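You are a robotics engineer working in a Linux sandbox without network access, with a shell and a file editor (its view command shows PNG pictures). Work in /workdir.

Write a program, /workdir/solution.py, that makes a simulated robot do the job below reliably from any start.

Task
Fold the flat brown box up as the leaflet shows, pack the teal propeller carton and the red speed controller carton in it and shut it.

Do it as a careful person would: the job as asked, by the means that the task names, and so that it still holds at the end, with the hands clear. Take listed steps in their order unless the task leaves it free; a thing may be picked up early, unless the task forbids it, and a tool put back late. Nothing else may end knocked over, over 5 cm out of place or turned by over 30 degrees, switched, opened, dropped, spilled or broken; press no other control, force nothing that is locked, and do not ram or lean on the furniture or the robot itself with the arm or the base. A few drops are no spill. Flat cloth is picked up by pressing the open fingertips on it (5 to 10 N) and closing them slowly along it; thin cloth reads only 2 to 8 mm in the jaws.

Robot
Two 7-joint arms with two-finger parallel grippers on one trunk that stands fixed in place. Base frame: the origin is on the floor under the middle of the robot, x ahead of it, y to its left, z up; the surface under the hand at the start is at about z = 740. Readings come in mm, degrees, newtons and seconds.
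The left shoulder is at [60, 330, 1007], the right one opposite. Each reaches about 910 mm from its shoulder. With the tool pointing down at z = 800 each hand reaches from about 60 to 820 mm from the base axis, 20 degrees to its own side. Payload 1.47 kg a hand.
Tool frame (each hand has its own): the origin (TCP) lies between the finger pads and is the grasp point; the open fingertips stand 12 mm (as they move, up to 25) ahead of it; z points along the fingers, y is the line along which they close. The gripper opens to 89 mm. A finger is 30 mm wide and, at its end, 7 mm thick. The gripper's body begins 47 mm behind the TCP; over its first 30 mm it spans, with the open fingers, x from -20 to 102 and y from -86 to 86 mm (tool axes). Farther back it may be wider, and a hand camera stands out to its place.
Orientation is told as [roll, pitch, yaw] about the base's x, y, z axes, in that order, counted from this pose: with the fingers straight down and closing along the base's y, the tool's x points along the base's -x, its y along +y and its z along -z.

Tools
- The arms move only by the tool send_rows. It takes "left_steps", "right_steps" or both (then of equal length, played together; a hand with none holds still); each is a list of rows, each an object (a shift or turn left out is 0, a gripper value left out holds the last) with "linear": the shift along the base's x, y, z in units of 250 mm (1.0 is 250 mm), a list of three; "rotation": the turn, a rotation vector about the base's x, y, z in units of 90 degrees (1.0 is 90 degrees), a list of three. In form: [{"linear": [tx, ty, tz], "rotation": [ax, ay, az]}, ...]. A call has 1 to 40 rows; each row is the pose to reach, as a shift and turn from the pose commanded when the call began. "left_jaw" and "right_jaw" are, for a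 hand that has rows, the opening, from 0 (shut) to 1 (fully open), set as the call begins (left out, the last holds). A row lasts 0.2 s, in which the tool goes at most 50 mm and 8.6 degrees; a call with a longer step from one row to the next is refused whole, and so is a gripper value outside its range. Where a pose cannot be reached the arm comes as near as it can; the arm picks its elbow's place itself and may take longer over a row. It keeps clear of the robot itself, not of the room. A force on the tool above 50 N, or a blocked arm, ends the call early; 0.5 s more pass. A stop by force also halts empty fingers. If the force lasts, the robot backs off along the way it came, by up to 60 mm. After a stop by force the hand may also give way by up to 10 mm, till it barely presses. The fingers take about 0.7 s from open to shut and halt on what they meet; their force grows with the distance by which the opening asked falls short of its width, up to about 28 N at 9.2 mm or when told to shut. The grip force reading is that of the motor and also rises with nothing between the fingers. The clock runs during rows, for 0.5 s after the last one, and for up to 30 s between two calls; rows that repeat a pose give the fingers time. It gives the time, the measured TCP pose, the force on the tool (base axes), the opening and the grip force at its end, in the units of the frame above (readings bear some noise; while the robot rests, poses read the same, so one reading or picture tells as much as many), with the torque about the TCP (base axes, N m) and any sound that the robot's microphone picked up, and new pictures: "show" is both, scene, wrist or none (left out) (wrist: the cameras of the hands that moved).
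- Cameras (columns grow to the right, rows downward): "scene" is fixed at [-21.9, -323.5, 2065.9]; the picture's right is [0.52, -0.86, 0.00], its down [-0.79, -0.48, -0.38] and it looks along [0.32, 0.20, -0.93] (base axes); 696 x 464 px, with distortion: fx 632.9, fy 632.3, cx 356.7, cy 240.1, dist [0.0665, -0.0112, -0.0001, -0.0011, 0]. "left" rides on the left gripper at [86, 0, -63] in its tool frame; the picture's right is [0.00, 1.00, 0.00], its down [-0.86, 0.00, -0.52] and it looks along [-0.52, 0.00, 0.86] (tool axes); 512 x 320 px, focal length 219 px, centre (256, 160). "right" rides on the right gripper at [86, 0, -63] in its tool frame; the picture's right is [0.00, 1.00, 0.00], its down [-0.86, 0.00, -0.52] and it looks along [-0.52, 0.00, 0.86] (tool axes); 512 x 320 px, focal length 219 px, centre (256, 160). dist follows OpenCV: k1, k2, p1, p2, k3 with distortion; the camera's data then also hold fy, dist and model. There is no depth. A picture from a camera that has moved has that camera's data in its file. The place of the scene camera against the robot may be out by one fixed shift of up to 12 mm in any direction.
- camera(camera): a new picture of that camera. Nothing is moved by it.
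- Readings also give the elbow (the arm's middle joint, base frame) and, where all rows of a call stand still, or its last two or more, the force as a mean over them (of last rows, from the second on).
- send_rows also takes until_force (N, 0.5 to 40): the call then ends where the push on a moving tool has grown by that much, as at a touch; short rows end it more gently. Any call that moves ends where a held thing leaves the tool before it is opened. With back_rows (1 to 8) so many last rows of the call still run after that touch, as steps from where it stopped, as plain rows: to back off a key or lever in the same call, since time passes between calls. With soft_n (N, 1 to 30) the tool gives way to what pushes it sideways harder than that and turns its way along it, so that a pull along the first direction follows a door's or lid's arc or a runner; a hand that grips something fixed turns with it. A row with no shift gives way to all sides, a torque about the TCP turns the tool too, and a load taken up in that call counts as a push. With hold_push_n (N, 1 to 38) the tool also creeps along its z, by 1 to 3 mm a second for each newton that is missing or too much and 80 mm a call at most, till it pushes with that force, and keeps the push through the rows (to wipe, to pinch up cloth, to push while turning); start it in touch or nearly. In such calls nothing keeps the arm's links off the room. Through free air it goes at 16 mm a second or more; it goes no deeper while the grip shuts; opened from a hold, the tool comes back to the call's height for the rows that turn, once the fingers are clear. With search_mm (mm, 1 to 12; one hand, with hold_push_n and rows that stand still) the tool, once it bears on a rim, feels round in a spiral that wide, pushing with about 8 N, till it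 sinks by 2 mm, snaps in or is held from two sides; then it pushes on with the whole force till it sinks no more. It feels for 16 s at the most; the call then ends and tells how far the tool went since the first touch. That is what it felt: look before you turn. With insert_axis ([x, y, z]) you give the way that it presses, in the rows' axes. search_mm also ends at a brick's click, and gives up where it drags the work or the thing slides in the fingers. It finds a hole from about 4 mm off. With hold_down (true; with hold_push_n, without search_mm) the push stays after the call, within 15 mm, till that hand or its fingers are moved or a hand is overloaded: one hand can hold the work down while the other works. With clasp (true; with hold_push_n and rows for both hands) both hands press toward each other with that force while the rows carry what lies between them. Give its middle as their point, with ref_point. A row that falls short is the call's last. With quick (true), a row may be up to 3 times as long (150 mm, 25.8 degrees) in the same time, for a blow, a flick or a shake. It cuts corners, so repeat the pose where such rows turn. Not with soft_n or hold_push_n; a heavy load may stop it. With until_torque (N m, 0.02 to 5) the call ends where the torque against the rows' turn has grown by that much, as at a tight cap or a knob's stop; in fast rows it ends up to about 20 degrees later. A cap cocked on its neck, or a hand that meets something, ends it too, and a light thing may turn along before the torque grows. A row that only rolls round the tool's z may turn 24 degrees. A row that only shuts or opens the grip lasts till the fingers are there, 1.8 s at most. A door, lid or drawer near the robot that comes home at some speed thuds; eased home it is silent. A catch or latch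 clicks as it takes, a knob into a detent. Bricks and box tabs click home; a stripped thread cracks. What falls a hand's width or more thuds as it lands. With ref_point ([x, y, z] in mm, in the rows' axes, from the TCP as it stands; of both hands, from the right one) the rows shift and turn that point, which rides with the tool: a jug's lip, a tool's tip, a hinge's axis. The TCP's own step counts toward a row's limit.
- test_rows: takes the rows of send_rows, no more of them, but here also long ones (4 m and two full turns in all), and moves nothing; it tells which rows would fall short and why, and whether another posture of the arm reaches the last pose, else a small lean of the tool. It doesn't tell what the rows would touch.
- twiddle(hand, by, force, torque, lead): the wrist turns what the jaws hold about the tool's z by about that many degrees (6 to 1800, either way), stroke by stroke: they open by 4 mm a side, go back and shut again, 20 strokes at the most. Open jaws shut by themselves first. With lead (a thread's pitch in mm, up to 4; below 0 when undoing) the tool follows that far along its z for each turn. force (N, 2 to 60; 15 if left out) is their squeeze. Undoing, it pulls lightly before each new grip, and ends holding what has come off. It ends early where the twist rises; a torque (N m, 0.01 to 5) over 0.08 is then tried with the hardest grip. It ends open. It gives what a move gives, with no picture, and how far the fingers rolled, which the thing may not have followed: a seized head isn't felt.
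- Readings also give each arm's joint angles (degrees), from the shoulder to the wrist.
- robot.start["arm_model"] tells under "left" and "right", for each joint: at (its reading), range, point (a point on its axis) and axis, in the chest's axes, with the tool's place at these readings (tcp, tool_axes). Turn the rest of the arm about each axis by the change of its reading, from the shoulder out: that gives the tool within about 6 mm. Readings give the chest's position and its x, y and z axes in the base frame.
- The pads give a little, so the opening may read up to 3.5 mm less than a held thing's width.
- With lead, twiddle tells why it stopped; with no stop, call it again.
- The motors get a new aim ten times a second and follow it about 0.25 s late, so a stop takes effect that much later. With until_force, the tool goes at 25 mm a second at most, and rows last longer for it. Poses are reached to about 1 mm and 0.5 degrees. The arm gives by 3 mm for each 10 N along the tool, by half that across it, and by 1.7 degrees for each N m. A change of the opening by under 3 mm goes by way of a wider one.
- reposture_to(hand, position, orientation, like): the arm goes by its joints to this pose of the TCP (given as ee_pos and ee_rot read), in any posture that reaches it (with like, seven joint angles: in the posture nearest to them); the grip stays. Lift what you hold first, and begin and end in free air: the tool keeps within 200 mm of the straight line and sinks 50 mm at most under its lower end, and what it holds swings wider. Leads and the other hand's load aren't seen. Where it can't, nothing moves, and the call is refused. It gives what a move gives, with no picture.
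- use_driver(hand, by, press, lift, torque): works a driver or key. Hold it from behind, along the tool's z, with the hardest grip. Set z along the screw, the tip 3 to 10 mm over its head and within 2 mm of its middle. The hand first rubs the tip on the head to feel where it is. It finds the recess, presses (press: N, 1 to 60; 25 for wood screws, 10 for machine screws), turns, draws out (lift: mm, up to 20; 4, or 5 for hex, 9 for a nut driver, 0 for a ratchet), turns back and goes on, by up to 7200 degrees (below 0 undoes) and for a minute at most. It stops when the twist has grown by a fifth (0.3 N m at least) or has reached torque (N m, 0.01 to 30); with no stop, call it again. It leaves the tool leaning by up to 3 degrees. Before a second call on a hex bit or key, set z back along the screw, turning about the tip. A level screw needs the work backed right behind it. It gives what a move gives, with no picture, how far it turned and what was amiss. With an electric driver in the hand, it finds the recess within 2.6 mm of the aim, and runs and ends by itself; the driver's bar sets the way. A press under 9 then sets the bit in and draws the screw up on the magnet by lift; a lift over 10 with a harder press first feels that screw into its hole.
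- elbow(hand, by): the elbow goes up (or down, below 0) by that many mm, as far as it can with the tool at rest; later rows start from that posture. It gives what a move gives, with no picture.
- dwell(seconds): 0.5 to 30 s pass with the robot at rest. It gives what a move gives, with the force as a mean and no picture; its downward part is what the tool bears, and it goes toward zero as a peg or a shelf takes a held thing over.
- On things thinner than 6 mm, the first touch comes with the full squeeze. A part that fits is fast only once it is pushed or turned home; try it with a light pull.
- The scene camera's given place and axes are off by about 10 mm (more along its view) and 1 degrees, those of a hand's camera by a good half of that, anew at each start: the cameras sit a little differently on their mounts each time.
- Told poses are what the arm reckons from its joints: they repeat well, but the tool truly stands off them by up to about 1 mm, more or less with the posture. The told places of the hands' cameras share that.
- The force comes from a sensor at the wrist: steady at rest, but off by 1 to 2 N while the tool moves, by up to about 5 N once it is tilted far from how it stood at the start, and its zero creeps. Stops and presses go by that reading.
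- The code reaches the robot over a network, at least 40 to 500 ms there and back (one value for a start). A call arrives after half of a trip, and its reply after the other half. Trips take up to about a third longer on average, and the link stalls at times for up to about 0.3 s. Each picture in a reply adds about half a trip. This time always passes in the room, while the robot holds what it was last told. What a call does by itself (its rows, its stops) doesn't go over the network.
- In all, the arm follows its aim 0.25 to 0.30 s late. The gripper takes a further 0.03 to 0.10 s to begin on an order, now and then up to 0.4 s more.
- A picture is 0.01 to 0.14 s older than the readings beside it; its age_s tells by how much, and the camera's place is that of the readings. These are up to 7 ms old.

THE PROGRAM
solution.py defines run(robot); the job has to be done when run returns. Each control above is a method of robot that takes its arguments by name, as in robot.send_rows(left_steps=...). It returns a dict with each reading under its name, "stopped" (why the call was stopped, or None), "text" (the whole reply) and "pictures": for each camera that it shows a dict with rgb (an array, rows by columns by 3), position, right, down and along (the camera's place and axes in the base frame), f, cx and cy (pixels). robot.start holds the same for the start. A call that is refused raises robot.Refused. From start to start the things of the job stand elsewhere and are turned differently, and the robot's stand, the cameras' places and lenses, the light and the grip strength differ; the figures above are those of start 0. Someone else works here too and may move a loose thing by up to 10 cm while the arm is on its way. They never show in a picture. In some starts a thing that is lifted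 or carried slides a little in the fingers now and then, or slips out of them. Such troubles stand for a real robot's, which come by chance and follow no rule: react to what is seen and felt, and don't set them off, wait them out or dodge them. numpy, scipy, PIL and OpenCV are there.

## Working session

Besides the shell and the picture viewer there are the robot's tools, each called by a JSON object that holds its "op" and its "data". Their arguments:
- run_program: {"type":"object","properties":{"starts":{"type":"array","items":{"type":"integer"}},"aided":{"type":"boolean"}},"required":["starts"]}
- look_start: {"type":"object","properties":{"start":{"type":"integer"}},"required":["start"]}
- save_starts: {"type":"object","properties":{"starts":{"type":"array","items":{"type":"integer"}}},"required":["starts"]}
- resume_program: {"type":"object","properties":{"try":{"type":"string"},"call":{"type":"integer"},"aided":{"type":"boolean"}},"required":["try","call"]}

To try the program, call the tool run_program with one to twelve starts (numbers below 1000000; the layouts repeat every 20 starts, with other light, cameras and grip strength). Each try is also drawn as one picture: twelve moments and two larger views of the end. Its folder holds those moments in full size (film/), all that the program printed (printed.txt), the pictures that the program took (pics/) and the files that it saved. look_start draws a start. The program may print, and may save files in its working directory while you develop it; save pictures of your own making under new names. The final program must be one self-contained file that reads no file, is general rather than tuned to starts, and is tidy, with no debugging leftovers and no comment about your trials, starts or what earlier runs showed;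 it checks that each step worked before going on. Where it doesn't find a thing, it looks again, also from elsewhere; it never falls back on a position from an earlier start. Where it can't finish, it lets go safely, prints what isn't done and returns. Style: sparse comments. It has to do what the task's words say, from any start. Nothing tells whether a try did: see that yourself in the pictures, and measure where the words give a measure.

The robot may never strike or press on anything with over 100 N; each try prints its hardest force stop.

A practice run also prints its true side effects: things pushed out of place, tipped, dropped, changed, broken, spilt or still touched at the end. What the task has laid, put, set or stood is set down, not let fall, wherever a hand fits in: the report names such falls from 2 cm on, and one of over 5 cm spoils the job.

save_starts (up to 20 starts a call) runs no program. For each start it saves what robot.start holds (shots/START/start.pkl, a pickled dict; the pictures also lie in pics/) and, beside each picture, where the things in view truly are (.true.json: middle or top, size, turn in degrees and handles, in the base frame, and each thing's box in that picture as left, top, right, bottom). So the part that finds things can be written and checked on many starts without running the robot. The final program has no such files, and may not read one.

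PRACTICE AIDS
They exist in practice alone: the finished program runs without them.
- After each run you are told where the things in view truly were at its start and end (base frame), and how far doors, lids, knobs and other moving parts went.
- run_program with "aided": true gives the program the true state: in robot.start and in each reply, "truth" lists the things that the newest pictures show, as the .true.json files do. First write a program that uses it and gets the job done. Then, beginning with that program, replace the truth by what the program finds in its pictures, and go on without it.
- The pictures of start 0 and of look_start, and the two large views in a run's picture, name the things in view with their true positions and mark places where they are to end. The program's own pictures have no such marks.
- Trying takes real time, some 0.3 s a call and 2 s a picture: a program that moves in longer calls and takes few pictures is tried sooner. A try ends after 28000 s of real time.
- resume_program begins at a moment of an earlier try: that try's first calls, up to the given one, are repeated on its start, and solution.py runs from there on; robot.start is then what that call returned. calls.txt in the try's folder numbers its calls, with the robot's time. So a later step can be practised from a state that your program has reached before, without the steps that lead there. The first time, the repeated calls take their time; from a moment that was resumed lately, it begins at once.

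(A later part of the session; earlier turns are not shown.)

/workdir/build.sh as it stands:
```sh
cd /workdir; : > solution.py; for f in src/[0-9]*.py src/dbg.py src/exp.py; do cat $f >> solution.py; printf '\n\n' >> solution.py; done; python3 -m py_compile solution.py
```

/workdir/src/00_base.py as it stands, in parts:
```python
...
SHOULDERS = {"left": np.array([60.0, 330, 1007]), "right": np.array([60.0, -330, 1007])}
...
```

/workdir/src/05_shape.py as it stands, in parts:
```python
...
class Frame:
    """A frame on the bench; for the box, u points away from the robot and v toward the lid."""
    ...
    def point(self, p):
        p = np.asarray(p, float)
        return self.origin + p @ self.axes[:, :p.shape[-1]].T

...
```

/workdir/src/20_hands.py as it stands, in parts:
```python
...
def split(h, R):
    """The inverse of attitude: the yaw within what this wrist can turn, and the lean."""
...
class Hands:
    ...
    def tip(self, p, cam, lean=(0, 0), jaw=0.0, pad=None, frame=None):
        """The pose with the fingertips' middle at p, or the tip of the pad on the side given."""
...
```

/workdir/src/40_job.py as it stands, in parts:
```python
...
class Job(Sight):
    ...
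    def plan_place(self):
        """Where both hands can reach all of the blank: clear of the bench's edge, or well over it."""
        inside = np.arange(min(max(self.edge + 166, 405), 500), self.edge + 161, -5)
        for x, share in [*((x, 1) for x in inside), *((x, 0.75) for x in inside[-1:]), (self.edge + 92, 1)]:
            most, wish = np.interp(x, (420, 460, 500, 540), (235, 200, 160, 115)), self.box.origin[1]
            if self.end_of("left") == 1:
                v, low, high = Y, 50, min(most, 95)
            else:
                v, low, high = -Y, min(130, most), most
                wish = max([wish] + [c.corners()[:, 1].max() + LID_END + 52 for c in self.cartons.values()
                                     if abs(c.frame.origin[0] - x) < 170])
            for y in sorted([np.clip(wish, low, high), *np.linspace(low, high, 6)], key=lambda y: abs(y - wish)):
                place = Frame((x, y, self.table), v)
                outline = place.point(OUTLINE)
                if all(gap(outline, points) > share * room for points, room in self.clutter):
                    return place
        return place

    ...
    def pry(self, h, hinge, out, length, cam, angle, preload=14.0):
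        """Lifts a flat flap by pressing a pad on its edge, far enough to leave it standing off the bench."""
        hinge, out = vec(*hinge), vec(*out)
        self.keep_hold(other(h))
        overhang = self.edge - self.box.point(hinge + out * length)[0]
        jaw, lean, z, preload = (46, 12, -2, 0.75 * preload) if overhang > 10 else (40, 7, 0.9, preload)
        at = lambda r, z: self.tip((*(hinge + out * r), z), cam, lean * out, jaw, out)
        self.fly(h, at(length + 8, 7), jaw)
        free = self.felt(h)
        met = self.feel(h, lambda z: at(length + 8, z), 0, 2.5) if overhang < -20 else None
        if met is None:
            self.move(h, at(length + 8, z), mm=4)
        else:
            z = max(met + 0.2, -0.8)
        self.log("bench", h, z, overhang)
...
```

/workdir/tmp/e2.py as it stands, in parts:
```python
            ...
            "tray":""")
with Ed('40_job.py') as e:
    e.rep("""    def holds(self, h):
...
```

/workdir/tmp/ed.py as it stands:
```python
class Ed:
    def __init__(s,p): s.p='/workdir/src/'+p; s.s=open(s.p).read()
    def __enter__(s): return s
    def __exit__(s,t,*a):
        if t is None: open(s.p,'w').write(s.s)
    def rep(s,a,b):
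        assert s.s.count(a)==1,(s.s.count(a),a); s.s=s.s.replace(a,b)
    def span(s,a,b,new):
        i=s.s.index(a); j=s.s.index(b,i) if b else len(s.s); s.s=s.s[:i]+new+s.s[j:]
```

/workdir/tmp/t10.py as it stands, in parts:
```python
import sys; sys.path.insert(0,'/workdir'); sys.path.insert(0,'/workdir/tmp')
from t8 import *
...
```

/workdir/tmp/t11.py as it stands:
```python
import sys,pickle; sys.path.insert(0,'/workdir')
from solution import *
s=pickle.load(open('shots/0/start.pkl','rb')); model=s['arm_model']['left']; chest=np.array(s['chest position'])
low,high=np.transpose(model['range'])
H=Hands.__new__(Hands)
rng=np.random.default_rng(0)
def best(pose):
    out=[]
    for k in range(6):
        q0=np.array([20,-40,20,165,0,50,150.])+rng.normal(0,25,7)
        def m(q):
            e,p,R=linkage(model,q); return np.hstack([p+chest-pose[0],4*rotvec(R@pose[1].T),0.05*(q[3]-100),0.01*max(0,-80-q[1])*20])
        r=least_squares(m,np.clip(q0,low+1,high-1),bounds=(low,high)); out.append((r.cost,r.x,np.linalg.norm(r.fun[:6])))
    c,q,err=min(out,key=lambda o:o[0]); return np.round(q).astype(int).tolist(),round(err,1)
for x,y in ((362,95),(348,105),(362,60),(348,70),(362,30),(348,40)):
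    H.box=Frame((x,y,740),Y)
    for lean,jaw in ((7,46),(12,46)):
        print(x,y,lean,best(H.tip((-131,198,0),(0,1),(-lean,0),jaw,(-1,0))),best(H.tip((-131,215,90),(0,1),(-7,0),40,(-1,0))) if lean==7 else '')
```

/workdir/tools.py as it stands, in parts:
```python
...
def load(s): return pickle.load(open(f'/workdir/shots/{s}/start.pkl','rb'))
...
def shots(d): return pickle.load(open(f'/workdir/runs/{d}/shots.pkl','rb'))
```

```bash
cd /workdir && d=$(ls -d runs/072*44* | head -1); echo $d; cat $d/log.txt | cut -c1-190 | grep -v 'arc \|eased\|roll \|wedge ' | tail -60
```

```text
runs/072_start44
   see 19 l sides [369.8 96.3 0.3] 26.2 [12.5 9.3] err [-1.6 1.3 0.2]
225s ear1 l  [75.6 108.1 16.0] F [1.2 0.5 0.1] sR=91 ebR=43 H [0.7 -0.1 29.6] [-0.8 -28.8 24.0] box [1.1 -1.3] 0 
233s ear l 9.4  [84.4 41.5 79.9] F [0.1 0.3 -0.1] sR=86 ebR=94 H [1.1 0.4 29.4] [-0.8 -28.8 24.0] box [1.1 -1.3] 0 
   see 20 l sides [370.2 96.1 0.4] 25.2 [11.4 9.0] err [-1.4 1.1 0.3]
243s ear1 l  [-74.3 107.8 15.5] F [-0.6 1.0 0.2] sL=91 ebL=43 H [0.3 0.3 29.7] [-1.2 -28.6 24.0] box [0.7 -1.1] 0 
251s ear l 9.4  [-83.5 42.0 79.6] F [0.1 0.1 -0.5] sL=83 ebL=93 H [-0.2 -0.7 30.2] [-1.7 -28.6 24.3] box [-0.3 -1.1] 0 
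   see 21 r sides [370.1 94.3 0.6] 23.1 [10.1 9.3] err [1.5 0.3 0.4]
268s touch l 4.4  [-1.1 40.1 4.4] F [-2.8 1.6 8.2]  box [-0.1 -0.3] -1 
272s hold l  [-0.7 39.8 3.6] F [-1.6 -0.4 29.3]  box [-0.1 -1.3] -1 
   see 22 r sides [370.6 94.0 0.4] 20.1 [10.7 5.8] err [1.3 1.0 0.2]
   see 23 r sides [370.5 93.9 0.4] 19.7 [11.0 6.1] err [1.3 0.9 0.2]
282s ear1 r  [74.7 -108.2 17.2] F [1.0 -0.5 0.0] sR=92 efR=46 H [-0.3 1.0 28.4] [-1.5 52.8 24.5] box [-0.5 -0.9] 0 
290s ear r 9.8  [83.1 -41.7 80.5] F [-0.1 -0.2 -0.1] sR=86 efR=94 H [0.1 0.2 28.4] [-1.3 52.8 24.5] box [-0.5 -0.9] 0 
   see 24 r sides [370.7 93.9 0.5] 19.4 [11.3 5.2] err [0.8 0.9 0.2]
300s ear1 r  [-75.0 -108.3 16.3] F [-0.7 -1.5 0.4] sL=91 efL=44 H [0.1 0.6 28.7] [-1.4 52.8 24.5] box [-0.7 -0.9] 0 
308s ear r 9.8  [-83.9 -41.6 80.2] F [-0.3 -0.2 0.0] sL=83 efL=94 H [-0.4 0.4 28.8] [-1.7 52.6 24.5] box [-0.7 -0.9] 0 
   see 25 r ears [370.9 93.8 0.5] 20.1 [10.8 5.5] err [1.0 0.8 0.2]
318s bench r 0.9 -102.9  [-0.4 -166.9 3.1] F [-2.3 -1.4 8.0]  H [-0.2 0.2 28.2] [-1.8 52.7 24.5] box [-0.9 -0.8] 0 
321s preload r -8.7 14.2 1  [-0.2 -158.0 2.9] F [0.5 -14.2 3.9]  H [-0.3 1.2 28.6] [-1.8 53.0 24.5] box [-0.9 -0.8] 0 
   see 26 r ears [371.0 96.0 0.5] 19.8 [10.7 4.7] err [1.4 1.0 0.2]
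349s carried r  [-0.3 -40.6 84.5] F [0.4 -1.2 1.2] fw=83 top=8 in=44 H [-0.5 3.2 29.8] [-1.8 52.1 24.2] box [-1.0 -1.0] 0 
352s rest r  [-0.1 -140.6 113.5] F [-0.5 0.1 -0.2] fw=39 top=1 in=28 H [-0.5 3.2 29.8] [-1.8 52.0 24.2] box [-1.0 -1.0] 0 
408s rolled r ['click', 'click']  [-0.3 -41.4 119.4] F [-0.6 0.0 0.1]  H [-0.2 -8.8 26.0] [-1.5 45.4 23.5] box [0.8 -20.1] 1 
   see 27 l tray [370.3 82.7 0.9] 27.4 [10.5 10.0] err [-1.6 1.7 0.2]
422s touch r 4.1  [0.4 29.3 4.2] F [-1.7 -2.0 7.2]  box [0.7 -0.8] 0 
428s hold r  [0.7 29.6 3.1] F [-1.9 -0.8 31.5]  box [1.7 -0.8] 0 
   see 28 l tray [370.6 83.7 0.8] 26.6 [10.9 9.6] err [-1.0 1.7 -0.1]
437s bench l 0.2 -96.8  [-0.1 297.4 2.5] F [-4.5 3.3 10.0]  H [-1.8 -0.5 31.5] [0.2 15.8 23.9] box [1.4 -1.7] 0 
439s preload l -7.9 15.0 1  [1.3 285.6 3.1] F [0.3 15.0 0.1]  H [-2.0 -1.5 32.2] [0.2 15.5 23.9] box [1.4 -1.7] 0 
   see 29 l tray [371.1 82.6 0.8] 26.4 [10.9 9.0] err [-1.7 1.6 0.2]
462s flap l 2.7  [-0.5 270.9 15.6] F [0.1 -5.2 -0.1] lid=2 flap=62 H [-1.5 -2.7 32.0] [-0.3 15.8 23.9] box [0.9 -1.6] 0 
468s swing l  [-2.7 78.9 205.8] F [4.1 1.0 -22.2] bw=87 lid=4 flap=-1 H [-3.4 0.5 33.4] [-1.3 18.5 25.1] box [-0.1 1.4] 1 1
474s swing l  [-1.2 275.2 20.9] F [-3.2 0.3 0.4] bw=3 lid=-0 flap=61 H [-0.2 4.3 29.1] [-0.2 19.4 24.1] box [0.9 2.4] 0 
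479s left l  [-0.1 292.0 136.0] F [-0.4 0.1 -0.2] bw=9 flap=29 H [-0.3 3.5 29.5] [-0.2 19.2 24.1] box [0.9 2.4] 0 
   see 30 l open [371.0 90.1 0.9] 17.1 [4.3 7.5] err [-1.1 6.1 0.1]
497s touch r 4.6  [0.9 158.3 4.7] F [-1.1 -1.3 3.2]  box [-0.1 -6.1] 0 10
504s hold r  [1.0 159.0 3.2] F [-1.2 -0.5 29.6]  box [-0.1 -6.1] 0 10
   see 31 l lid [371.2 85.5 1.0] 13.3 [6.7 4.2] err [-1.3 1.5 0.4]
511s bench l -0.0 -221.1  [113.1 196.6 2.1] F [-0.1 -0.4 3.5]  H [-1.0 -0.7 29.7] [0.7 150.6 23.9] box [-0.2 -1.5] 0 10
514s preload l -9.2 12.1 1  [102.8 197.0 6.3] F [11.4 -0.0 -0.2] wR=5 H [-1.2 -0.8 30.0] [0.7 150.6 23.9] box [-0.2 -1.5] 0 10
   see 32 l lid [371.0 85.5 1.2] 12.6 [6.7 4.2] err [-1.8 1.5 0.5]
535s swept l 4.8  [30.0 215.3 9.8] F [0.4 1.1 4.2] wR=172 H [-0.8 -0.3 29.9] [0.9 150.6 23.9] box [-0.0 -1.5] 0 10
539s back l  [94.8 215.7 73.3] F [-0.3 -0.1 -0.5] wR=93 H [-0.9 0.0 29.5] [0.9 150.6 23.9] box [-0.0 -1.5] 0 10
  ! 543s pry ['left hand out of reach, approached as far as the arm can: row 7 (row 7: joint 2, 4 at its end (1 is at the shoulder); short by 29.0 mm and 0.0 degrees)'] 
  ! 544s pry ['left hand out of reach, approached as far as the arm can: row 1 (row 1: joint 2, 4 at its end (1 is at the shoulder); short by 31.0 mm and 0.0 degrees)'] 
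544s fly l [68.5, -115.4, -65.6, 181.2, -77.1, 110.8, 156.0] [253.67258658 281.17640388 774.65922203]  [-107.1 198.5 76.7] F [-0.2 0.1 -0.3]  H [-1.1 -0.8 30.1] [1.0 150.6 23.9] box [-0.0 -1
Stopped: the left hand did not get to its place. Not done: fold the lid's wings and flap, pack the cartons, shut the lid.
^^^^^^^^^^^^^^^^^^^^
  File "solution.py", line 1120, in fold
    if not self.pry(h, pry_at, out, length, cam, 52, preload) and not self.holds(other(h)):
           ~~~~~~~~^^^^^^^^^^^^^^^^^^^^^^^^^^^^^^^^^^^^^^^^^^
  File "solution.py", line 1048, in pry
    self.fly(h, at(length + 8, 7), jaw)
    ~~~~~~~~^^^^^^^^^^^^^^^^^^^^^^^^^^^
  File "solution.py", line 631, in fly
    raise Unfinished(f"the {h} hand did not get to its place")
<run_path>.Unfinished: the left hand did not get to its place

edge 269.41331675847624 [(58, '[340.1 -235.0]', '[515.1 280.0]'), (25, '[285.1 365.0]', '[515.1 635.0]'), (25, '[325.1 405.0]', '[515.1 635.0]')]
{}{'view': -356}
```

```bash
cd /workdir && cat > tmp/t12.py <<'EOF'
exec(open('tmp/t11.py').read().split('for x,y in')[0])
for x,y in ((356,50),(356,35),(356,20),(356,5),(370,35),(370,20)):
    H.box=Frame((x,y,740),Y)
    print(x,y,[ (lean,jaw,best(H.tip((-131,198,0),(0,1),(-lean,0),jaw,(-1,0)))) for lean,jaw in ((8,56),(12,46))])
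EOF
python3 tmp/t12.py; grep -n "lean 7\|lean=7" -r old/src_ctx8 | head -3; sed -n 1,52p src/30_sight.py
```

```text
356 50 [(8, 56, ([-17, -75, 87, 181, 90, 67, 72], np.float64(0.1))), (12, 46, ([-12, -72, 88, 181, 90, 62, 76], np.float64(13.3)))]
356 35 [(8, 56, ([-16, -76, 88, 179, 90, 68, 74], np.float64(0.1))), (12, 46, ([-8, -71, 88, 181, 90, 60, 80], np.float64(7.2)))]
356 20 [(8, 56, ([-15, -77, 89, 177, 90, 69, 77], np.float64(0.1))), (12, 46, ([-4, -71, 88, 181, 90, 59, 84], np.float64(0.5)))]
356 5 [(8, 56, ([-15, -78, 89, 175, 90, 70, 79], np.float64(0.1))), (12, 46, ([-5, -72, 89, 179, 90, 60, 86], np.float64(0.1)))]
370 35 [(8, 56, ([-23, -75, 88, 176, 90, 67, 70], np.float64(0.1))), (12, 46, ([-12, -67, 87, 180, 90, 55, 76], np.float64(0.1)))]
370 20 [(8, 56, ([-22, -76, 89, 175, 90, 68, 73], np.float64(0.1))), (12, 46, ([-12, -68, 88, 179, 90, 56, 79], np.float64(0.1)))]
class Sight(Hands):
    """Finds the box and the cartons with the hands' cameras."""

    def __init__(self, robot):
        super().__init__(robot)
        self.mount = {h: np.zeros(6) for h in HANDS}
        self.stage = "flat"
        self.edge = self.edge_pics = self.clutter = None
        self.cartons = {}

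    def picture(self, h):
        self.robot.dwell(seconds=0.5)  # the arm has to be still for the camera's told place to be that of the picture
        return remounted(self.robot.camera(camera=h)["pictures"][h], self.mount[h])

    def park(self, h):
        y = 430 if h == "left" else -210
        if abs(self.arms.cmd[h][0][1]) < abs(y) - 60 or self.arms.cmd[h][0][2] < self.table + 150:
            self.fly(h, (vec(440, y, self.table + 210), attitude(X)), over=170)

    def view(self, h, spot, cam, height, lean=20.0):
        """A picture of the spot from this height, the camera leading toward cam."""
        R = attitude(cam, -lean * cam)
        p = vec(spot[0], spot[1], self.table + height)
        p -= cam * ((R @ (86, 0, -63)) @ cam - (height + 100) * math.tan(math.radians(20 - lean)))
        wrist = p - 247 * R[:, 2] - SHOULDERS[h]
        p[0] += max(0, math.sqrt(max(0, 330 ** 2 - wrist[1] ** 2)) - wrist[0])
        self.fly(h, (p, R), 89, over=min(height, 170), exact=False)
        return self.picture(h)

    def stand_by(self, h, aside=0.0):
        e = self.end_of(h)
        v, high = {"open": (185, 190), "packed": (120, 170)}.get(self.stage, (185, 140)) if e > 0 else (-130, 140)
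        self.fly(h, self.tip((aside, v, high), (0, e), jaw=89), 89, over=high + 10, exact=False)

    # ---- the box ----

    def locate(self, pic, wide):
        """Updates the box's frame from a picture; gives how far it has moved, or None if it does not show."""
        marks = MARKS[self.stage]
        score, frame = search(pic, marks, self.box, 16, np.arange(-4.5, 5, 1.5))
        if wide:
            far = search(pic, marks, self.box, 130, np.arange(-33, 34, 1.5))
            score, frame = far if far[0] > 1.25 * score else (score, frame)
        frame, support = refine(pic, marks, frame)
        self.note(frame, score, support)
        if support.min() < 2 or support.sum() < 7:
            return None
        moved = np.linalg.norm(frame.point(OUTLINE) - self.box.point(OUTLINE), axis=1).max()
        self.box = frame
        return moved

    def track(self, h):
```

```bash
cd /workdir && mkdir -p old/src_ctx9 && cp src/*.py old/src_ctx9/ && python3 - <<'EOF'
import sys; sys.path.insert(0,'/workdir/tmp')
from ed import Ed
with Ed('40_job.py') as e:
    e.rep("""                v, low, high = Y, 50, min(most, 95)
""","""                v, high = Y, min(most, np.interp(x, (360, 395), (25, 95)))  # the near wing must not be under the shoulder
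                low = min(high, 50)
""")
    e.rep("""        overhang = self.edge - self.box.point(hinge + out * length)[0]
        jaw, lean, z, preload = (46, 12, -2, 0.75 * preload) if overhang > 10 else (40, 7, 0.9, preload)
""","""        rim = self.box.point(hinge + out * length)
        overhang, jaw, lean, z = self.edge - rim[0], 40, 7, 0.9
        if overhang > 10:
            jaw, lean = (46, 12) if np.linalg.norm((rim - SHOULDERS[h])[:2]) > 240 else (58, 9)
            z, preload = -2, 0.75 * preload
""")
EOF
bash build.sh && echo ok
```

```text
ok
```

{"op": "run_program", "data": {"starts": [44,64,84], "aided": true}}

```text
start 44: the program ran to its end; ended at 828 s after 534 calls; force stops 1, the hardest at 50 N; side effects: none; picture: runs/074_start44/film.png
truly, at the start (base frame, mm): flat brown box middle [411.0, 163.0, 741.0], turned 7.0 degrees; teal propeller carton middle [511.0, -212.0, 750.0], turned -48.0 degrees; flat brown box inside top [411.0, 165.0, 743.0], turned 7.0 degrees; red speed controller carton middle [391.0, -289.0, 750.0], turned 107.0 degrees; flat brown box front wall middle [423.0, 63.0, 741.0], turned to -0.0 degrees (shut 90.0, open 0.0); flat brown box right side middle [522.0, 176.0, 741.0], turned to 0.0 degrees (shut 90.0, open 0.0); flat brown box wall top middle [426.0, 35.0, 741.0], turned to -0.0 degrees (shut 90.0, open 0.0); flat brown box right front ear middle [533.0, 74.0, 741.0], turned to -0.0 degrees (shut 90.0, open 0.0); flat brown box back wall middle [400.0, 264.0, 741.0], turned to -0.0 degrees (shut 90.0, open 0.0); flat brown box inner wall middle [429.0, 8.0, 741.0], turned to -0.0 degrees (shut 90.0, open 0.0); flat brown box left side middle [301.0, 150.0, 741.0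], turned to 0.0 degrees (shut 90.0, open 0.0); flat brown box right back ear middle [510.0, 276.0, 741.0], turned to 0.0 degrees (shut 90.0, open 0.0); flat brown box left front ear middle [313.0, 49.0, 741.0], turned to -0.0 degrees (shut 90.0, open 0.0); flat brown box left back ear middle [289.0, 251.0, 741.0], turned to 0.0 degrees (shut 90.0, open 0.0); flat brown box lid middle [389.0, 359.0, 741.0], turned to 0.0 degrees (shut 90.0, open 0.0); flat brown box right lid wing middle [488.0, 374.0, 741.0], turned to 0.0 degrees (shut 90.0, open 0.0)
truly, at the end (base frame, mm): flat brown box middle [365.0, 24.0, 741.0], turned 0.0 degrees; flat brown box back wall middle [364.0, 101.0, 766.0], turned to 87.5 degrees (shut 90.0, open 0.0); flat brown box left back ear middle [305.0, 96.0, 766.0], turned to 90.7 degrees (shut 90.0, open 0.0); flat brown box lid middle [365.0, 31.0, 791.0], turned to 91.8 degrees (shut 90.0, open 0.0); flat brown box right lid wing middle [446.0, 28.0, 773.0], turned to 92.9 degrees (shut 90.0, open 0.0); flat brown box left lid wing middle [284.0, 27.0, 773.0], turned to 94.1 degrees (shut 90.0, open 0.0); flat brown box wall top middle [365.0, -50.0, 791.0], turned to 77.7 degrees (shut 90.0, open 0.0); flat brown box right side middle [452.0, 24.0, 766.0], turned to 89.1 degrees (shut 90.0, open 0.0); flat brown box left side middle [278.0, 23.0, 766.0], turned to 89.1 degrees (shut 90.0, open 0.0); flat brown box front wall middle [365.0, -53.0, 766.0], turned to 89.6 degrees (shut 90.0, open 0.0); flat brown box lid flap middle [365.0, -42.0, 772.0], turned to 87.8 degrees (shut 90.0, open 0.0); flat brown box inner wall middle [365.0, -46.0, 768.0], turned to 101.3 degrees (shut 90.0, open 0.0); box leaflet middle [758.0,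 -14.0, 873.0], turned -74.0 degrees
truly, parts that move: flat brown box front wall turns from 90 (shut) to 0 (open) degrees: -0 at the start, -0.2 to 91.4 on the way, 89.6 at the end; flat brown box right side turns from 90 (shut) to 0 (open) degrees: 0 at the start, 0 to 160.5 on the way, 89.1 at the end; flat brown box wall top turns from 90 (shut) to 0 (open) degrees: -0 at the start, -0 to 80.4 on the way, 77.7 at the end; flat brown box right front ear turns from 90 (shut) to 0 (open) degrees: -0 at the start, -76.5 to 172.1 on the way, 89.6 at the end; flat brown box back wall turns from 90 (shut) to 0 (open) degrees: -0 at the start, -0 to 90.6 on the way, 87.5 at the end; flat brown box inner wall turns from 90 (shut) to 0 (open) degrees: -0 at the start, -0 to 126.2 on the way, 101.3 at the end; flat brown box left side turns from 90 (shut) to 0 (open) degrees: 0 at the start, -0.6 to 160.8 on the way, 89.1 at the end; flat brown box right back ear turns from 90 (shut) to 0 (open) degrees: 0 at the start, -76.4 to 172 on the way, 90.7 at the end

start 64: the program ran to its end; ended at 857 s after 482 calls; force stops 0; side effects: none; picture: runs/074_start64/film.png
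truly, at the start (base frame, mm): flat brown box middle [411.0, 163.0, 741.0], turned 7.0 degrees; teal propeller carton middle [511.0, -212.0, 750.0], turned -48.0 degrees; flat brown box inside top [411.0, 165.0, 743.0], turned 7.0 degrees; red speed controller carton middle [391.0, -289.0, 750.0], turned 107.0 degrees; flat brown box right side middle [522.0, 176.0, 741.0], turned to 0.0 degrees (shut 90.0, open 0.0); flat brown box front wall middle [423.0, 63.0, 741.0], turned to -0.0 degrees (shut 90.0, open 0.0); flat brown box back wall middle [400.0, 264.0, 741.0], turned to -0.0 degrees (shut 90.0, open 0.0); flat brown box wall top middle [426.0, 35.0, 741.0], turned to -0.0 degrees (shut 90.0, open 0.0); flat brown box right front ear middle [533.0, 74.0, 741.0], turned to -0.0 degrees (shut 90.0, open 0.0); flat brown box left side middle [301.0, 150.0, 741.0], turned to 0.0 degrees (shut 90.0, open 0.0); flat brown box right back ear middle [510.0, 276.0, 741.0], turned to 0.0 degrees (shut 90.0, open 0.0); flat brown box inner wall middle [429.0, 8.0, 741.0], turned to -0.0 degrees (shut 90.0, open 0.0); flat brown box left front ear middle [313.0, 49.0, 741.0], turned to -0.0 degrees (shut 90.0, open 0.0); flat brown box left back ear middle [289.0, 251.0, 741.0], turned to 0.0 degrees (shut 90.0, open 0.0); flat brown box lid middle [389.0, 359.0, 741.0], turned to 0.0 degrees (shut 90.0, open 0.0); flat brown box right lid wing middle [488.0, 374.0, 741.0], turned to 0.0 degrees (shut 90.0, open 0.0)
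truly, at the end (base frame, mm): flat brown box wall top middle [360.0, -49.0, 791.0], turned to 78.1 degrees (shut 90.0, open 0.0); flat brown box lid flap middle [360.0, -40.0, 784.0], turned to 90.6 degrees (shut 90.0, open 0.0); flat brown box lid middle [361.0, 32.0, 797.0], turned to 87.6 degrees (shut 90.0, open 0.0); flat brown box back wall middle [362.0, 103.0, 766.0], turned to 87.0 degrees (shut 90.0, open 0.0); flat brown box inner wall middle [360.0, -45.0, 768.0], turned to 100.9 degrees (shut 90.0, open 0.0); flat brown box front wall middle [360.0, -52.0, 766.0], turned to 89.5 degrees (shut 90.0, open 0.0); flat brown box right lid wing middle [442.0, 27.0, 779.0], turned to 93.4 degrees (shut 90.0, open 0.0); flat brown box left lid wing middle [279.0, 29.0, 779.0], turned to 89.6 degrees (shut 90.0, open 0.0); flat brown box right side middle [448.0, 24.0, 766.0], turned to 88.7 degrees (shut 90.0, open 0.0); flat brown box left side middle [274.0, 26.0, 766.0], turned to 88.7 degrees (shut 90.0, open 0.0); box leaflet middle [758.0, -14.0, 873.0], turned -74.0 degrees
truly, parts that move: flat brown box right side turns from 90 (shut) to 0 (open) degrees: 0 at the start, -0.1 to 159.8 on the way, 88.7 at the end; flat brown box front wall turns from 90 (shut) to 0 (open) degrees: -0 at the start, -0.2 to 91.1 on the way, 89.5 at the end; flat brown box back wall turns from 90 (shut) to 0 (open) degrees: -0 at the start, -0 to 90.6 on the way, 87 at the end; flat brown box wall top turns from 90 (shut) to 0 (open) degrees: -0 at the start, -0 to 80.6 on the way, 78.1 at the end; flat brown box right front ear turns from 90 (shut) to 0 (open) degrees: -0 at the start, -74.2 to 172 on the way, 89.6 at the end; flat brown box left side turns from 90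 (shut) to 0 (open) degrees: 0 at the start, -0.8 to 160 on the way, 88.7 at the end; flat brown box right back ear turns from 90 (shut) to 0 (open) degrees: 0 at the start, -74.2 to 172 on the way, 89.3 at the end; flat brown box inner wall turns from 90 (shut) to 0 (open) degrees: -0 at the start, -0 to 125.3 on the way, 100.9 at the end

start 84: the program ran to its end; ended at 763 s after 471 calls; force stops 1, the hardest at 50 N; side effects: none; picture: runs/074_start84/film.png
truly, at the start (base frame, mm): flat brown box middle [411.0, 163.0, 741.0], turned 7.0 degrees; teal propeller carton middle [511.0, -212.0, 750.0], turned -48.0 degrees; flat brown box inside top [411.0, 165.0, 743.0], turned 7.0 degrees; red speed controller carton middle [391.0, -289.0, 750.0], turned 107.0 degrees; flat brown box right side middle [522.0, 176.0, 741.0], turned to 0.0 degrees (shut 90.0, open 0.0); flat brown box right back ear middle [510.0, 276.0, 741.0], turned to 0.0 degrees (shut 90.0, open 0.0); flat brown box back wall middle [400.0, 264.0, 741.0], turned to -0.0 degrees (shut 90.0, open 0.0); flat brown box right front ear middle [533.0, 74.0, 741.0], turned to -0.0 degrees (shut 90.0, open 0.0); flat brown box front wall middle [423.0, 63.0, 741.0], turned to -0.0 degrees (shut 90.0, open 0.0); flat brown box wall top middle [426.0, 35.0, 741.0], turned to -0.0 degrees (shut 90.0, open 0.0); flat brown box left side middle [301.0, 150.0, 741.0], turned to 0.0 degrees (shut 90.0, open 0.0); flat brown box right lid wing middle [488.0, 374.0, 741.0], turned to 0.0 degrees (shut 90.0, open 0.0); flat brown box lid middle [389.0, 359.0, 741.0], turned to 0.0 degrees (shut 90.0, open 0.0); flat brown box left back ear middle [289.0, 251.0, 741.0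], turned to 0.0 degrees (shut 90.0, open 0.0); flat brown box inner wall middle [429.0, 8.0, 741.0], turned to -0.0 degrees (shut 90.0, open 0.0); flat brown box left front ear middle [313.0, 49.0, 741.0], turned to -0.0 degrees (shut 90.0, open 0.0)
truly, at the end (base frame, mm): flat brown box middle [367.0, 32.0, 741.0], turned 0.0 degrees; flat brown box back wall middle [368.0, 110.0, 766.0], turned to 87.4 degrees (shut 90.0, open 0.0); flat brown box lid middle [367.0, 39.0, 791.0], turned to 91.9 degrees (shut 90.0, open 0.0); flat brown box left lid wing middle [286.0, 36.0, 773.0], turned to 92.7 degrees (shut 90.0, open 0.0); flat brown box right lid wing middle [448.0, 35.0, 773.0], turned to 92.1 degrees (shut 90.0, open 0.0); flat brown box left side middle [280.0, 32.0, 766.0], turned to 89.1 degrees (shut 90.0, open 0.0); flat brown box right side middle [454.0, 31.0, 766.0], turned to 89.1 degrees (shut 90.0, open 0.0); flat brown box wall top middle [367.0, -42.0, 791.0], turned to 78.7 degrees (shut 90.0, open 0.0); flat brown box front wall middle [367.0, -45.0, 766.0], turned to 89.5 degrees (shut 90.0, open 0.0); flat brown box lid flap middle [367.0, -33.0, 772.0], turned to 87.7 degrees (shut 90.0, open 0.0); flat brown box inner wall middle [367.0, -38.0, 768.0], turned to 100.3 degrees (shut 90.0, open 0.0); box leaflet middle [758.0, -14.0, 873.0], turned -74.0 degrees
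truly, parts that move: flat brown box right side turns from 90 (shut) to 0 (open) degrees: 0 at the start, -0.1 to 160.4 on the way, 89.1 at the end; flat brown box right back ear turns from 90 (shut) to 0 (open) degrees: 0 at the start, -76.2 to 172.1 on the way, 90 at the end; flat brown box back wall turns from 90 (shut) to 0 (open) degrees: -0 at the start, -0 to 90.6 on the way, 87.4 at the end; flat brown box right front ear turns from 90 (shut) to 0 (open) degrees: -0 at the start, -76.3 to 172.1 on the way, 89.6 at the end; flat brown box front wall turns from 90 (shut) to 0 (open) degrees: -0 at the start, -0.2 to 91.7 on the way, 89.5 at the end; flat brown box wall top turns from 90 (shut) to 0 (open) degrees: -0 at the start, -0 to 80.7 on the way, 78.7 at the end; flat brown box left side turns from 90 (shut) to 0 (open) degrees: 0 at the start, -0.6 to 160 on the way, 89.1 at the end; flat brown box right lid wing turns from 90 (shut) to 0 (open) degrees: 0 at the start, 0 to 172 on the way, 92.1 at the end
```

```bash
cd /workdir && python3 sum.py 3 | grep -v '^  File\|^Traceback\|^<run' | cut -c1-170
```

```text
== 074_start44 187 lines
20s place r [356.76374802  25.         740.        ]  [51.9 -346.3 270.0] F [-0.2 -0.3 0.4]  box [2.5 -5.6] 1 
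  ! 592s pry ["left hand out of reach, approached as far as the arm can: row 8 (row 8: the arm would meet the robot's body; short 
   see 49 r open red 20.0 [387.8 -291.0] 0.94 err [-3.2 -2.0 89.5]
817s home r 2.0 stopped [-0.2 -64.0 54.0] F [-1.8 -0.4 1.5] lid=92 flap=88 box [0.1 0.6] 0 
The box is folded, packed and shut.
edge 268.02989184675846 [(58, '[341.7 -2
{}{'view': -366, 'ear': -348}
   {'repost': 4, 'gripped': 4, 'down': 4, 'shoved': 3, 'eased': 6, 'hold': 5, 'preload': 6, 'swept': 5, 'ear': 4, 'wedge': 13, 'rolled': 1, 'flap': 1}
== 074_start64 195 lines
23s place r [355.43453453  25.         740.        ]  [54.7 -342.1 269.4] F [0.4 0.2 -0.8]  box [4.7 -2.3] 1 
  ! 589s pry ["left hand out of reach, approached as far as the arm can: row 8 (row 8: the arm would meet the robot's body; short 
819s home r 13.2 stopped [0.6 -62.6 65.2] F [1.2 0.3 3.3]  box [1.2 0.3] -1 
828s home r 13.3 stopped [0.8 -63.7 65.3] F [-0.5 -1.1 4.0]  box [1.2 0.3] -1 
   see 46 l packed [335.8 -49.7 -2.4] 8.3 [2.2 3.2] err [-20.9 -74.9 -1.6]
   see 47 l packed [335.7 -50.1 -2.5] 8.3 [2.3 3.3] err [-20.6 -75.4 -1.7]
   see 48 l packed [348.4 -13.4 -1.9] 7.9 [1.9 4.0] err [-9.8 -37.9 -1.1]
   see 49 l packed [371.2 -13.7 -0.2] 7.8 [2.4 4.8] err [9.5 -38.3 0.6]
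   see 50 l packed [377.1 -15.4 -1.2] 7.2 [1.6 4.4] err [17.3 -40.2 -0.4]
Stopped: the box is not to be seen. Not done: shut the lid.
aceback (most recent call last):
edge 268.83812012014647 [(58, '[339.6 -2
{}{'view': -359, 'ear': -346}
   {'repost': 4, 'shoved': 3, 'eased': 5, 'hold': 5, 'preload': 6, 'swept': 5, 'ear': 4, 'wedge': 13, 'rolled': 1, 'flap': 1, 'gripped': 2, 'down': 1}
== 074_start84 177 lines
   see 3 l flat red 50.0 [390.1 -283.1] 0.91 err [-0.9 5.9 12.9]
20s place r [366.1421865   37.28437299 740.        ]  [38.1 -333.3 269.4] F [1.3 -0.5 -0.9]  box [-7.2 7.0] 0 
  ! 540s pry ["left hand out of reach, approached as far as the arm can: row 8 (row 8: the arm would meet the robot's body; short 
752s home r 1.6 stopped [0.7 -63.5 53.6] F [-0.8 0.1 1.4] sL=89 lid=92 flap=88 box [1.7 1.4] 0 
The box is folded, packed and shut.
edge 267.9977646428858 [(58, '[341.1 -23
{}{'view': -359}
   {'repost': 4, 'shoved': 3, 'eased': 6, 'hold': 5, 'preload': 6, 'swept': 5, 'ear': 4, 'wedge': 16, 'rolled': 1, 'flap': 1, 'gripped': 2, 'down': 2}
```

```bash
cd /workdir && cut -c1-230 runs/074_start64/log.txt | grep -v 'arc \|eased\|roll \|wedge ' | sed -n '/ 589s pry/,$p' | head -70; grep -h '^  ! .*pry' runs/074_start*/log.txt
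```

```text
  ! 589s pry ["left hand out of reach, approached as far as the arm can: row 8 (row 8: the arm would meet the robot's body; short by 33.0 mm and 0.0 degrees)"] 
592s bench l -2 31.2  [-101.4 198.0 2.7] F [-0.0 0.1 0.4]  H [-0.2 0.1 29.9] [1.6 149.4 24.6] box [0.7 1.5] 0 8
595s preload l -8.0 10.7 1  [-91.4 198.5 1.5] F [-10.6 0.4 1.7]  H [0.0 -0.2 30.0] [1.6 149.4 24.6] box [0.7 1.5] 0 8
   see 34 l one wing [360.3 25.7 -0.4] 11.7 [5.3 4.5] err [-0.0 -1.3 -0.0]
619s swept l 4.1  [-28.6 214.9 10.6] F [-2.5 0.2 3.3] wL=171 H [0.4 0.1 30.0] [1.0 149.3 24.5] box [-0.3 1.3] 0 8
623s back l  [-94.7 215.5 73.3] F [-0.4 -0.0 0.7] wL=90 H [0.2 -0.3 30.4] [1.0 149.3 24.5] box [-0.3 1.3] 0 8
   see 35 l wings [359.5 25.5 -0.7] 10.4 [4.1 4.1] err [0.3 -1.6 -0.4]
638s swept l 3.3  [-0.3 226.9 27.6] F [-1.5 2.5 1.8] flap=133 H [0.4 0.0 30.0] [0.9 149.5 24.5] box [0.5 1.6] 1 8
641s back l  [-0.9 280.9 72.6] F [-0.6 -0.1 0.1] flap=70 H [0.2 -0.7 30.5] [0.9 149.5 24.5] box [0.5 1.6] 1 8
   see 36 r open [360.3 26.2 -0.5] 17.8 [4.9 9.2] err [0.6 1.2 0.0]
   see 37 r open teal 20.0 [510.4 -211.8] 0.99 err [-0.6 0.2 1.0]
   see 38 r open teal 20.0 [510.1 -210.8] 1.00 err [-0.9 1.2 0.5]
687s gripped r 39.4  [152.2 -235.8 3.2] F [0.7 0.0 0.1] bw=10 box [-0.3 -1.3] 0 
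696s carried r 0.0  [31.7 8.3 71.7] F [0.6 0.1 0.4]  box [-0.3 -1.3] 0 
   see 39 r open [360.7 26.2 -0.5] 16.1 [5.2 7.4] err [0.9 1.3 -0.0]
   see 40 r open [360.7 26.1 -0.4] 16.6 [5.0 8.3] err [0.9 1.0 0.0]
714s repost r  -359 -296 [0.0 0.2 0.1] [  3 -30  48 148  15  44  38] 
   see 41 r open red 20.0 [389.2 -290.0] 0.99 err [-1.8 -1.0 0.3]
   see 42 r open red 20.0 [389.9 -289.5] 1.00 err [-1.1 -0.5 -0.9]
735s gripped r 49.6  [31.6 -315.3 3.0] F [0.4 0.0 0.5]  box [-0.6 -1.1] 0 
743s carried r 49.6  [-35.1 0.0 71.4] F [0.6 0.1 0.2]  box [-0.6 -1.1] 0 
748s down r 49.6 -0.1 stopped [-35.4 0.0 5.8] F [0.5 0.0 0.7]  box [-0.6 -1.1] 0 
   see 43 r open [360.0 26.3 -0.6] 16.6 [4.7 8.0] err [0.3 1.5 -0.2]
   see 44 l packed [360.1 24.1 -0.0] 14.3 [4.1 4.8] err [-0.6 -0.9 0.5]
772s touch r 50.4  [0.2 -79.3 50.4] F [-1.2 -1.2 5.7]  box [-0.1 1.9] 0 
779s hold r  [0.4 -78.9 49.5] F [0.1 -1.2 27.5]  box [-0.1 1.9] 0 
   see 45 l packed [359.8 24.7 0.4] 15.2 [4.7 4.9] err [-1.7 -1.3 0.6]
794s upright l  [-0.3 75.3 157.5] F [0.0 0.8 1.0] bw=90 lid=8 H [-0.3 -2.3 27.1] [-0.3 -91.3 71.5] box [1.2 0.3] -1 
798s over l  [-0.2 50.7 83.2] F [0.4 0.3 2.9] lid=51 H [-0.0 -2.5 26.8] [-0.3 -91.3 71.4] box [1.2 0.3] -1 
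803s low l  [-0.1 50.3 68.5] F [0.1 -0.5 3.2] lid=66 box [1.2 -0.7] -1 
806s tucked r  [-0.5 -74.6 71.4] F [1.2 -2.2 0.4] flap=104 box [1.2 -0.7] -1 
808s entered l  [0.2 48.2 60.7] F [-1.3 3.1 9.3] lid=77 flap=111 box [1.2 -0.7] -1 
814s pressed r  [-0.5 -61.5 65.9] F [-0.7 -0.2 5.3] ebL=90 ebR=90 bw=87 lid=88 flap=91 box [1.2 -0.7] -1 
819s home r 13.2 stopped [0.6 -62.6 65.2] F [1.2 0.3 3.3]  box [1.2 0.3] -1 
821s free r  [-1.1 -63.9 116.1] F [0.7 -0.1 0.1]  box [1.2 0.3] -1 
828s home r 13.3 stopped [0.8 -63.7 65.3] F [-0.5 -1.1 4.0]  box [1.2 0.3] -1 
829s free r  [0.4 -64.9 116.6] F [0.7 -0.2 0.3]  box [1.2 0.3] -1 
   see 46 l packed [335.8 -49.7 -2.4] 8.3 [2.2 3.2] err [-20.9 -74.9 -1.6]
   see 47 l packed [335.7 -50.1 -2.5] 8.3 [2.3 3.3] err [-20.6 -75.4 -1.7]
   see 48 l packed [348.4 -13.4 -1.9] 7.9 [1.9 4.0] err [-9.8 -37.9 -1.1]
   see 49 l packed [371.2 -13.7 -0.2] 7.8 [2.4 4.8] err [9.5 -38.3 0.6]
   see 50 l packed [377.1 -15.4 -1.2] 7.2 [1.6 4.4] err [17.3 -40.2 -0.4]
Stopped: the box is not to be seen. Not done: shut the lid.
aceback (most recent call last):
  File "solution.py", line 1441, in run
    step()
    ~~~~^^
  File "solution.py", line 1418, in shut
    self.tuck_lid()
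    ~~~~~~~~~~~~~^^
  File "solution.py", line 1373, in tuck_lid
    self.hold(front, "wall")
    ~~~~~~~~~^^^^^^^^^^^^^^^
  File "solution.py", line 1015, in hold
    self.track(eye)
    ~~~~~~~~~~^^^^^
  File "solution.py", line 756, in track
    raise Unfinished("the box is not to be seen")
<run_path>.Unfinished: the box is not to be seen

edge 268.83812012014647 [(58, '[339.6 -240.0]', '[509.6 275.0]'), (25, '[284.6 365.0]', '[509.6 635.0]'), (25, '[324.6 400.0]', '[509.6 635.0]')]
{}{'view': -359, 'ear': -346}
  ! 592s pry ["left hand out of reach, approached as far as the arm can: row 8 (row 8: the arm would meet the robot's body; short by 25.0 mm and 0.0 degrees)"] 
  ! 589s pry ["left hand out of reach, approached as far as the arm can: row 8 (row 8: the arm would meet the robot's body; short by 33.0 mm and 0.0 degrees)"] 
  ! 540s pry ["left hand out of reach, approached as far as the arm can: row 8 (row 8: the arm would meet the robot's body; short by 24.0 mm and 0.0 degrees)"] 
```

View /workdir/runs/074_start64/film.png

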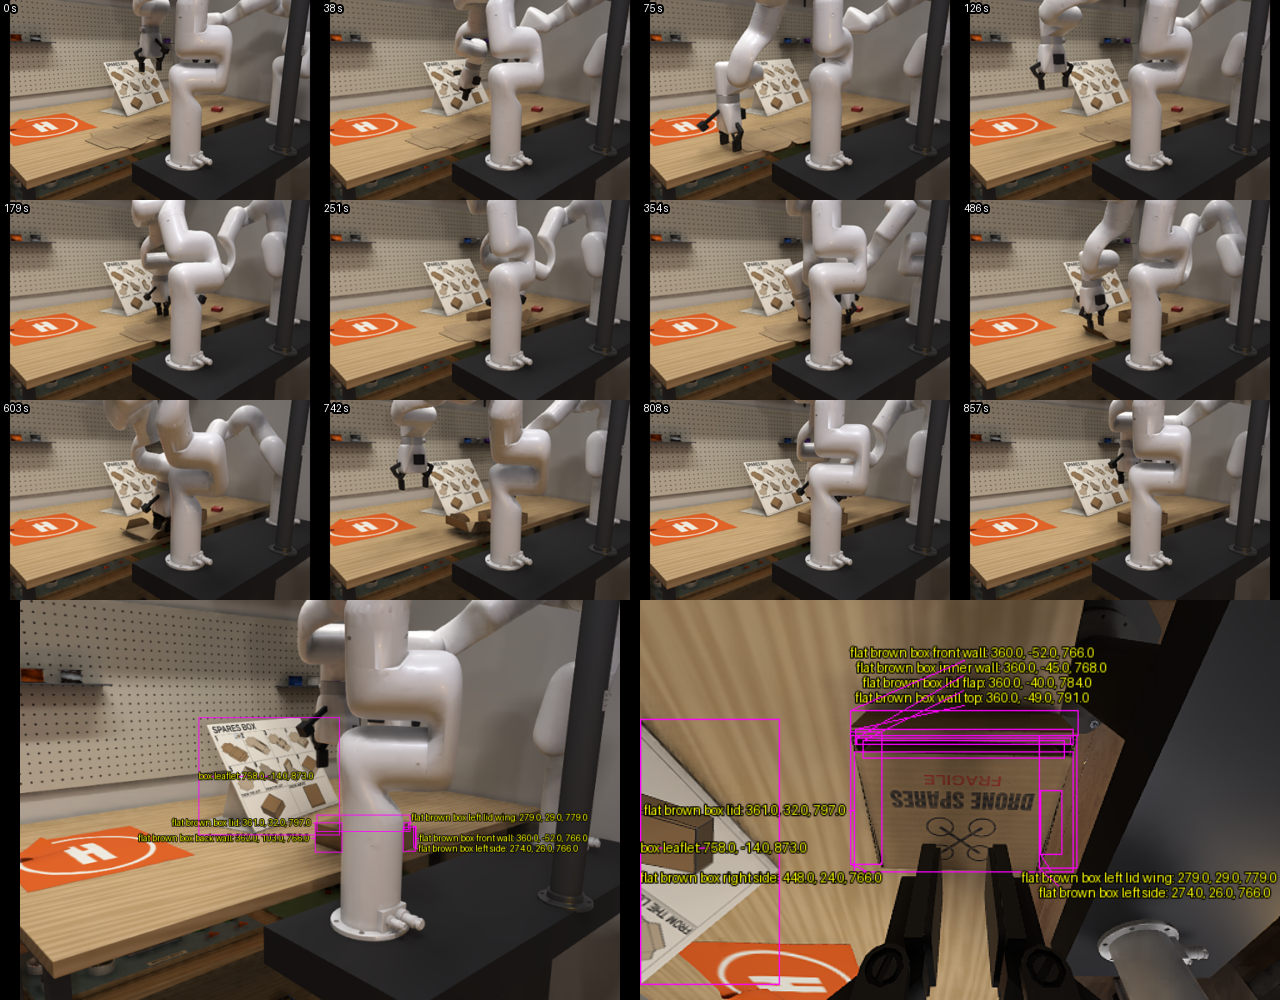

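```bash
cd /workdir && python3 - <<'EOF'
import pickle,numpy as np
from PIL import Image
S=pickle.load(open('runs/074_start64/shots.pkl','rb'))
ims=[S[i]['pic']['rgb'] for i in (39,43,44,45)]
Image.fromarray(np.vstack([np.hstack(ims[:2]),np.hstack(ims[2:])])).resize((1536,960)).save('tmp/v.png')
for i in (39,43):
    for t in S[i]['truth']:
        if 'carton' in t['name']: print(i,t)
EOF
grep -n 'carried\|left the\|heard' runs/074_start64/log.txt | cut -c1-200; sed -n '/^ *4[0-3][0-9]/p' runs/074_start64/calls.txt | cut -c1-160 | head -50
```

```text
39 {'name': 'teal propeller carton', 'centre': [410.0, -11.0, 779.0], 'size': [90.0, 40.0, 20.0], 'yaw': -82.0, 'tilt': 38, 'foot_top_z': [743.0, 816.0]}
39 {'name': 'red speed controller carton', 'centre': [391.0, -289.0, 750.0], 'size': [58.0, 50.0, 20.0], 'yaw': 107.0, 'tilt': 0, 'foot_top_z': [740.0, 760.0]}
43 {'name': 'teal propeller carton', 'centre': [410.0, -11.0, 779.0], 'size': [90.0, 40.0, 20.0], 'yaw': -82.0, 'tilt': 38, 'foot_top_z': [743.0, 816.0]}
43 {'name': 'red speed controller carton', 'centre': [325.0, 26.0, 753.0], 'size': [58.0, 50.0, 20.0], 'yaw': 179.0, 'tilt': 0, 'foot_top_z': [743.0, 763.0]}
75:403s carried r  [-0.0 -40.2 84.0] F [-0.5 -1.1 1.6] fw=85 in=40 H [-1.4 2.8 31.2] [-0.4 52.3 23.9] box [0.2 -0.4] -1 
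145:696s carried r 0.0  [31.7 8.3 71.7] F [0.6 0.1 0.4]  box [-0.3 -1.3] 0 
152:743s carried r 49.6  [-35.1 0.0 71.4] F [0.6 0.1 0.2]  box [-0.6 -1.1] 0 
400 720.9 s camera
401 722.5 s send_rows
402 724.3 s send_rows
403 726.0 s send_rows
404 727.2 s send_rows
405 728.5 s dwell
406 728.8 s camera
407 730.4 s send_rows
408 732.5 s send_rows
409 734.7 s send_rows
410 736.5 s send_rows
411 737.9 s send_rows
412 739.2 s send_rows
413 740.8 s send_rows
414 742.1 s send_rows
415 743.3 s send_rows
416 747.9 s send_rows
417 749.3 s send_rows
418 750.9 s send_rows
419 752.1 s send_rows
420 753.6 s send_rows
421 754.9 s dwell
422 755.2 s camera
423 758.5 s send_rows
424 760.6 s send_rows
425 761.9 s dwell
426 762.1 s camera
427 766.0 s send_rows
428 769.0 s send_rows
429 770.8 s send_rows
430 772.2 s send_rows
431 773.6 s send_rows
432 775.0 s send_rows
433 776.2 s send_rows
434 777.8 s send_rows
435 779.0 s send_rows
436 780.4 s send_rows
437 781.6 s dwell
438 781.9 s camera
439 783.1 s send_rows
```

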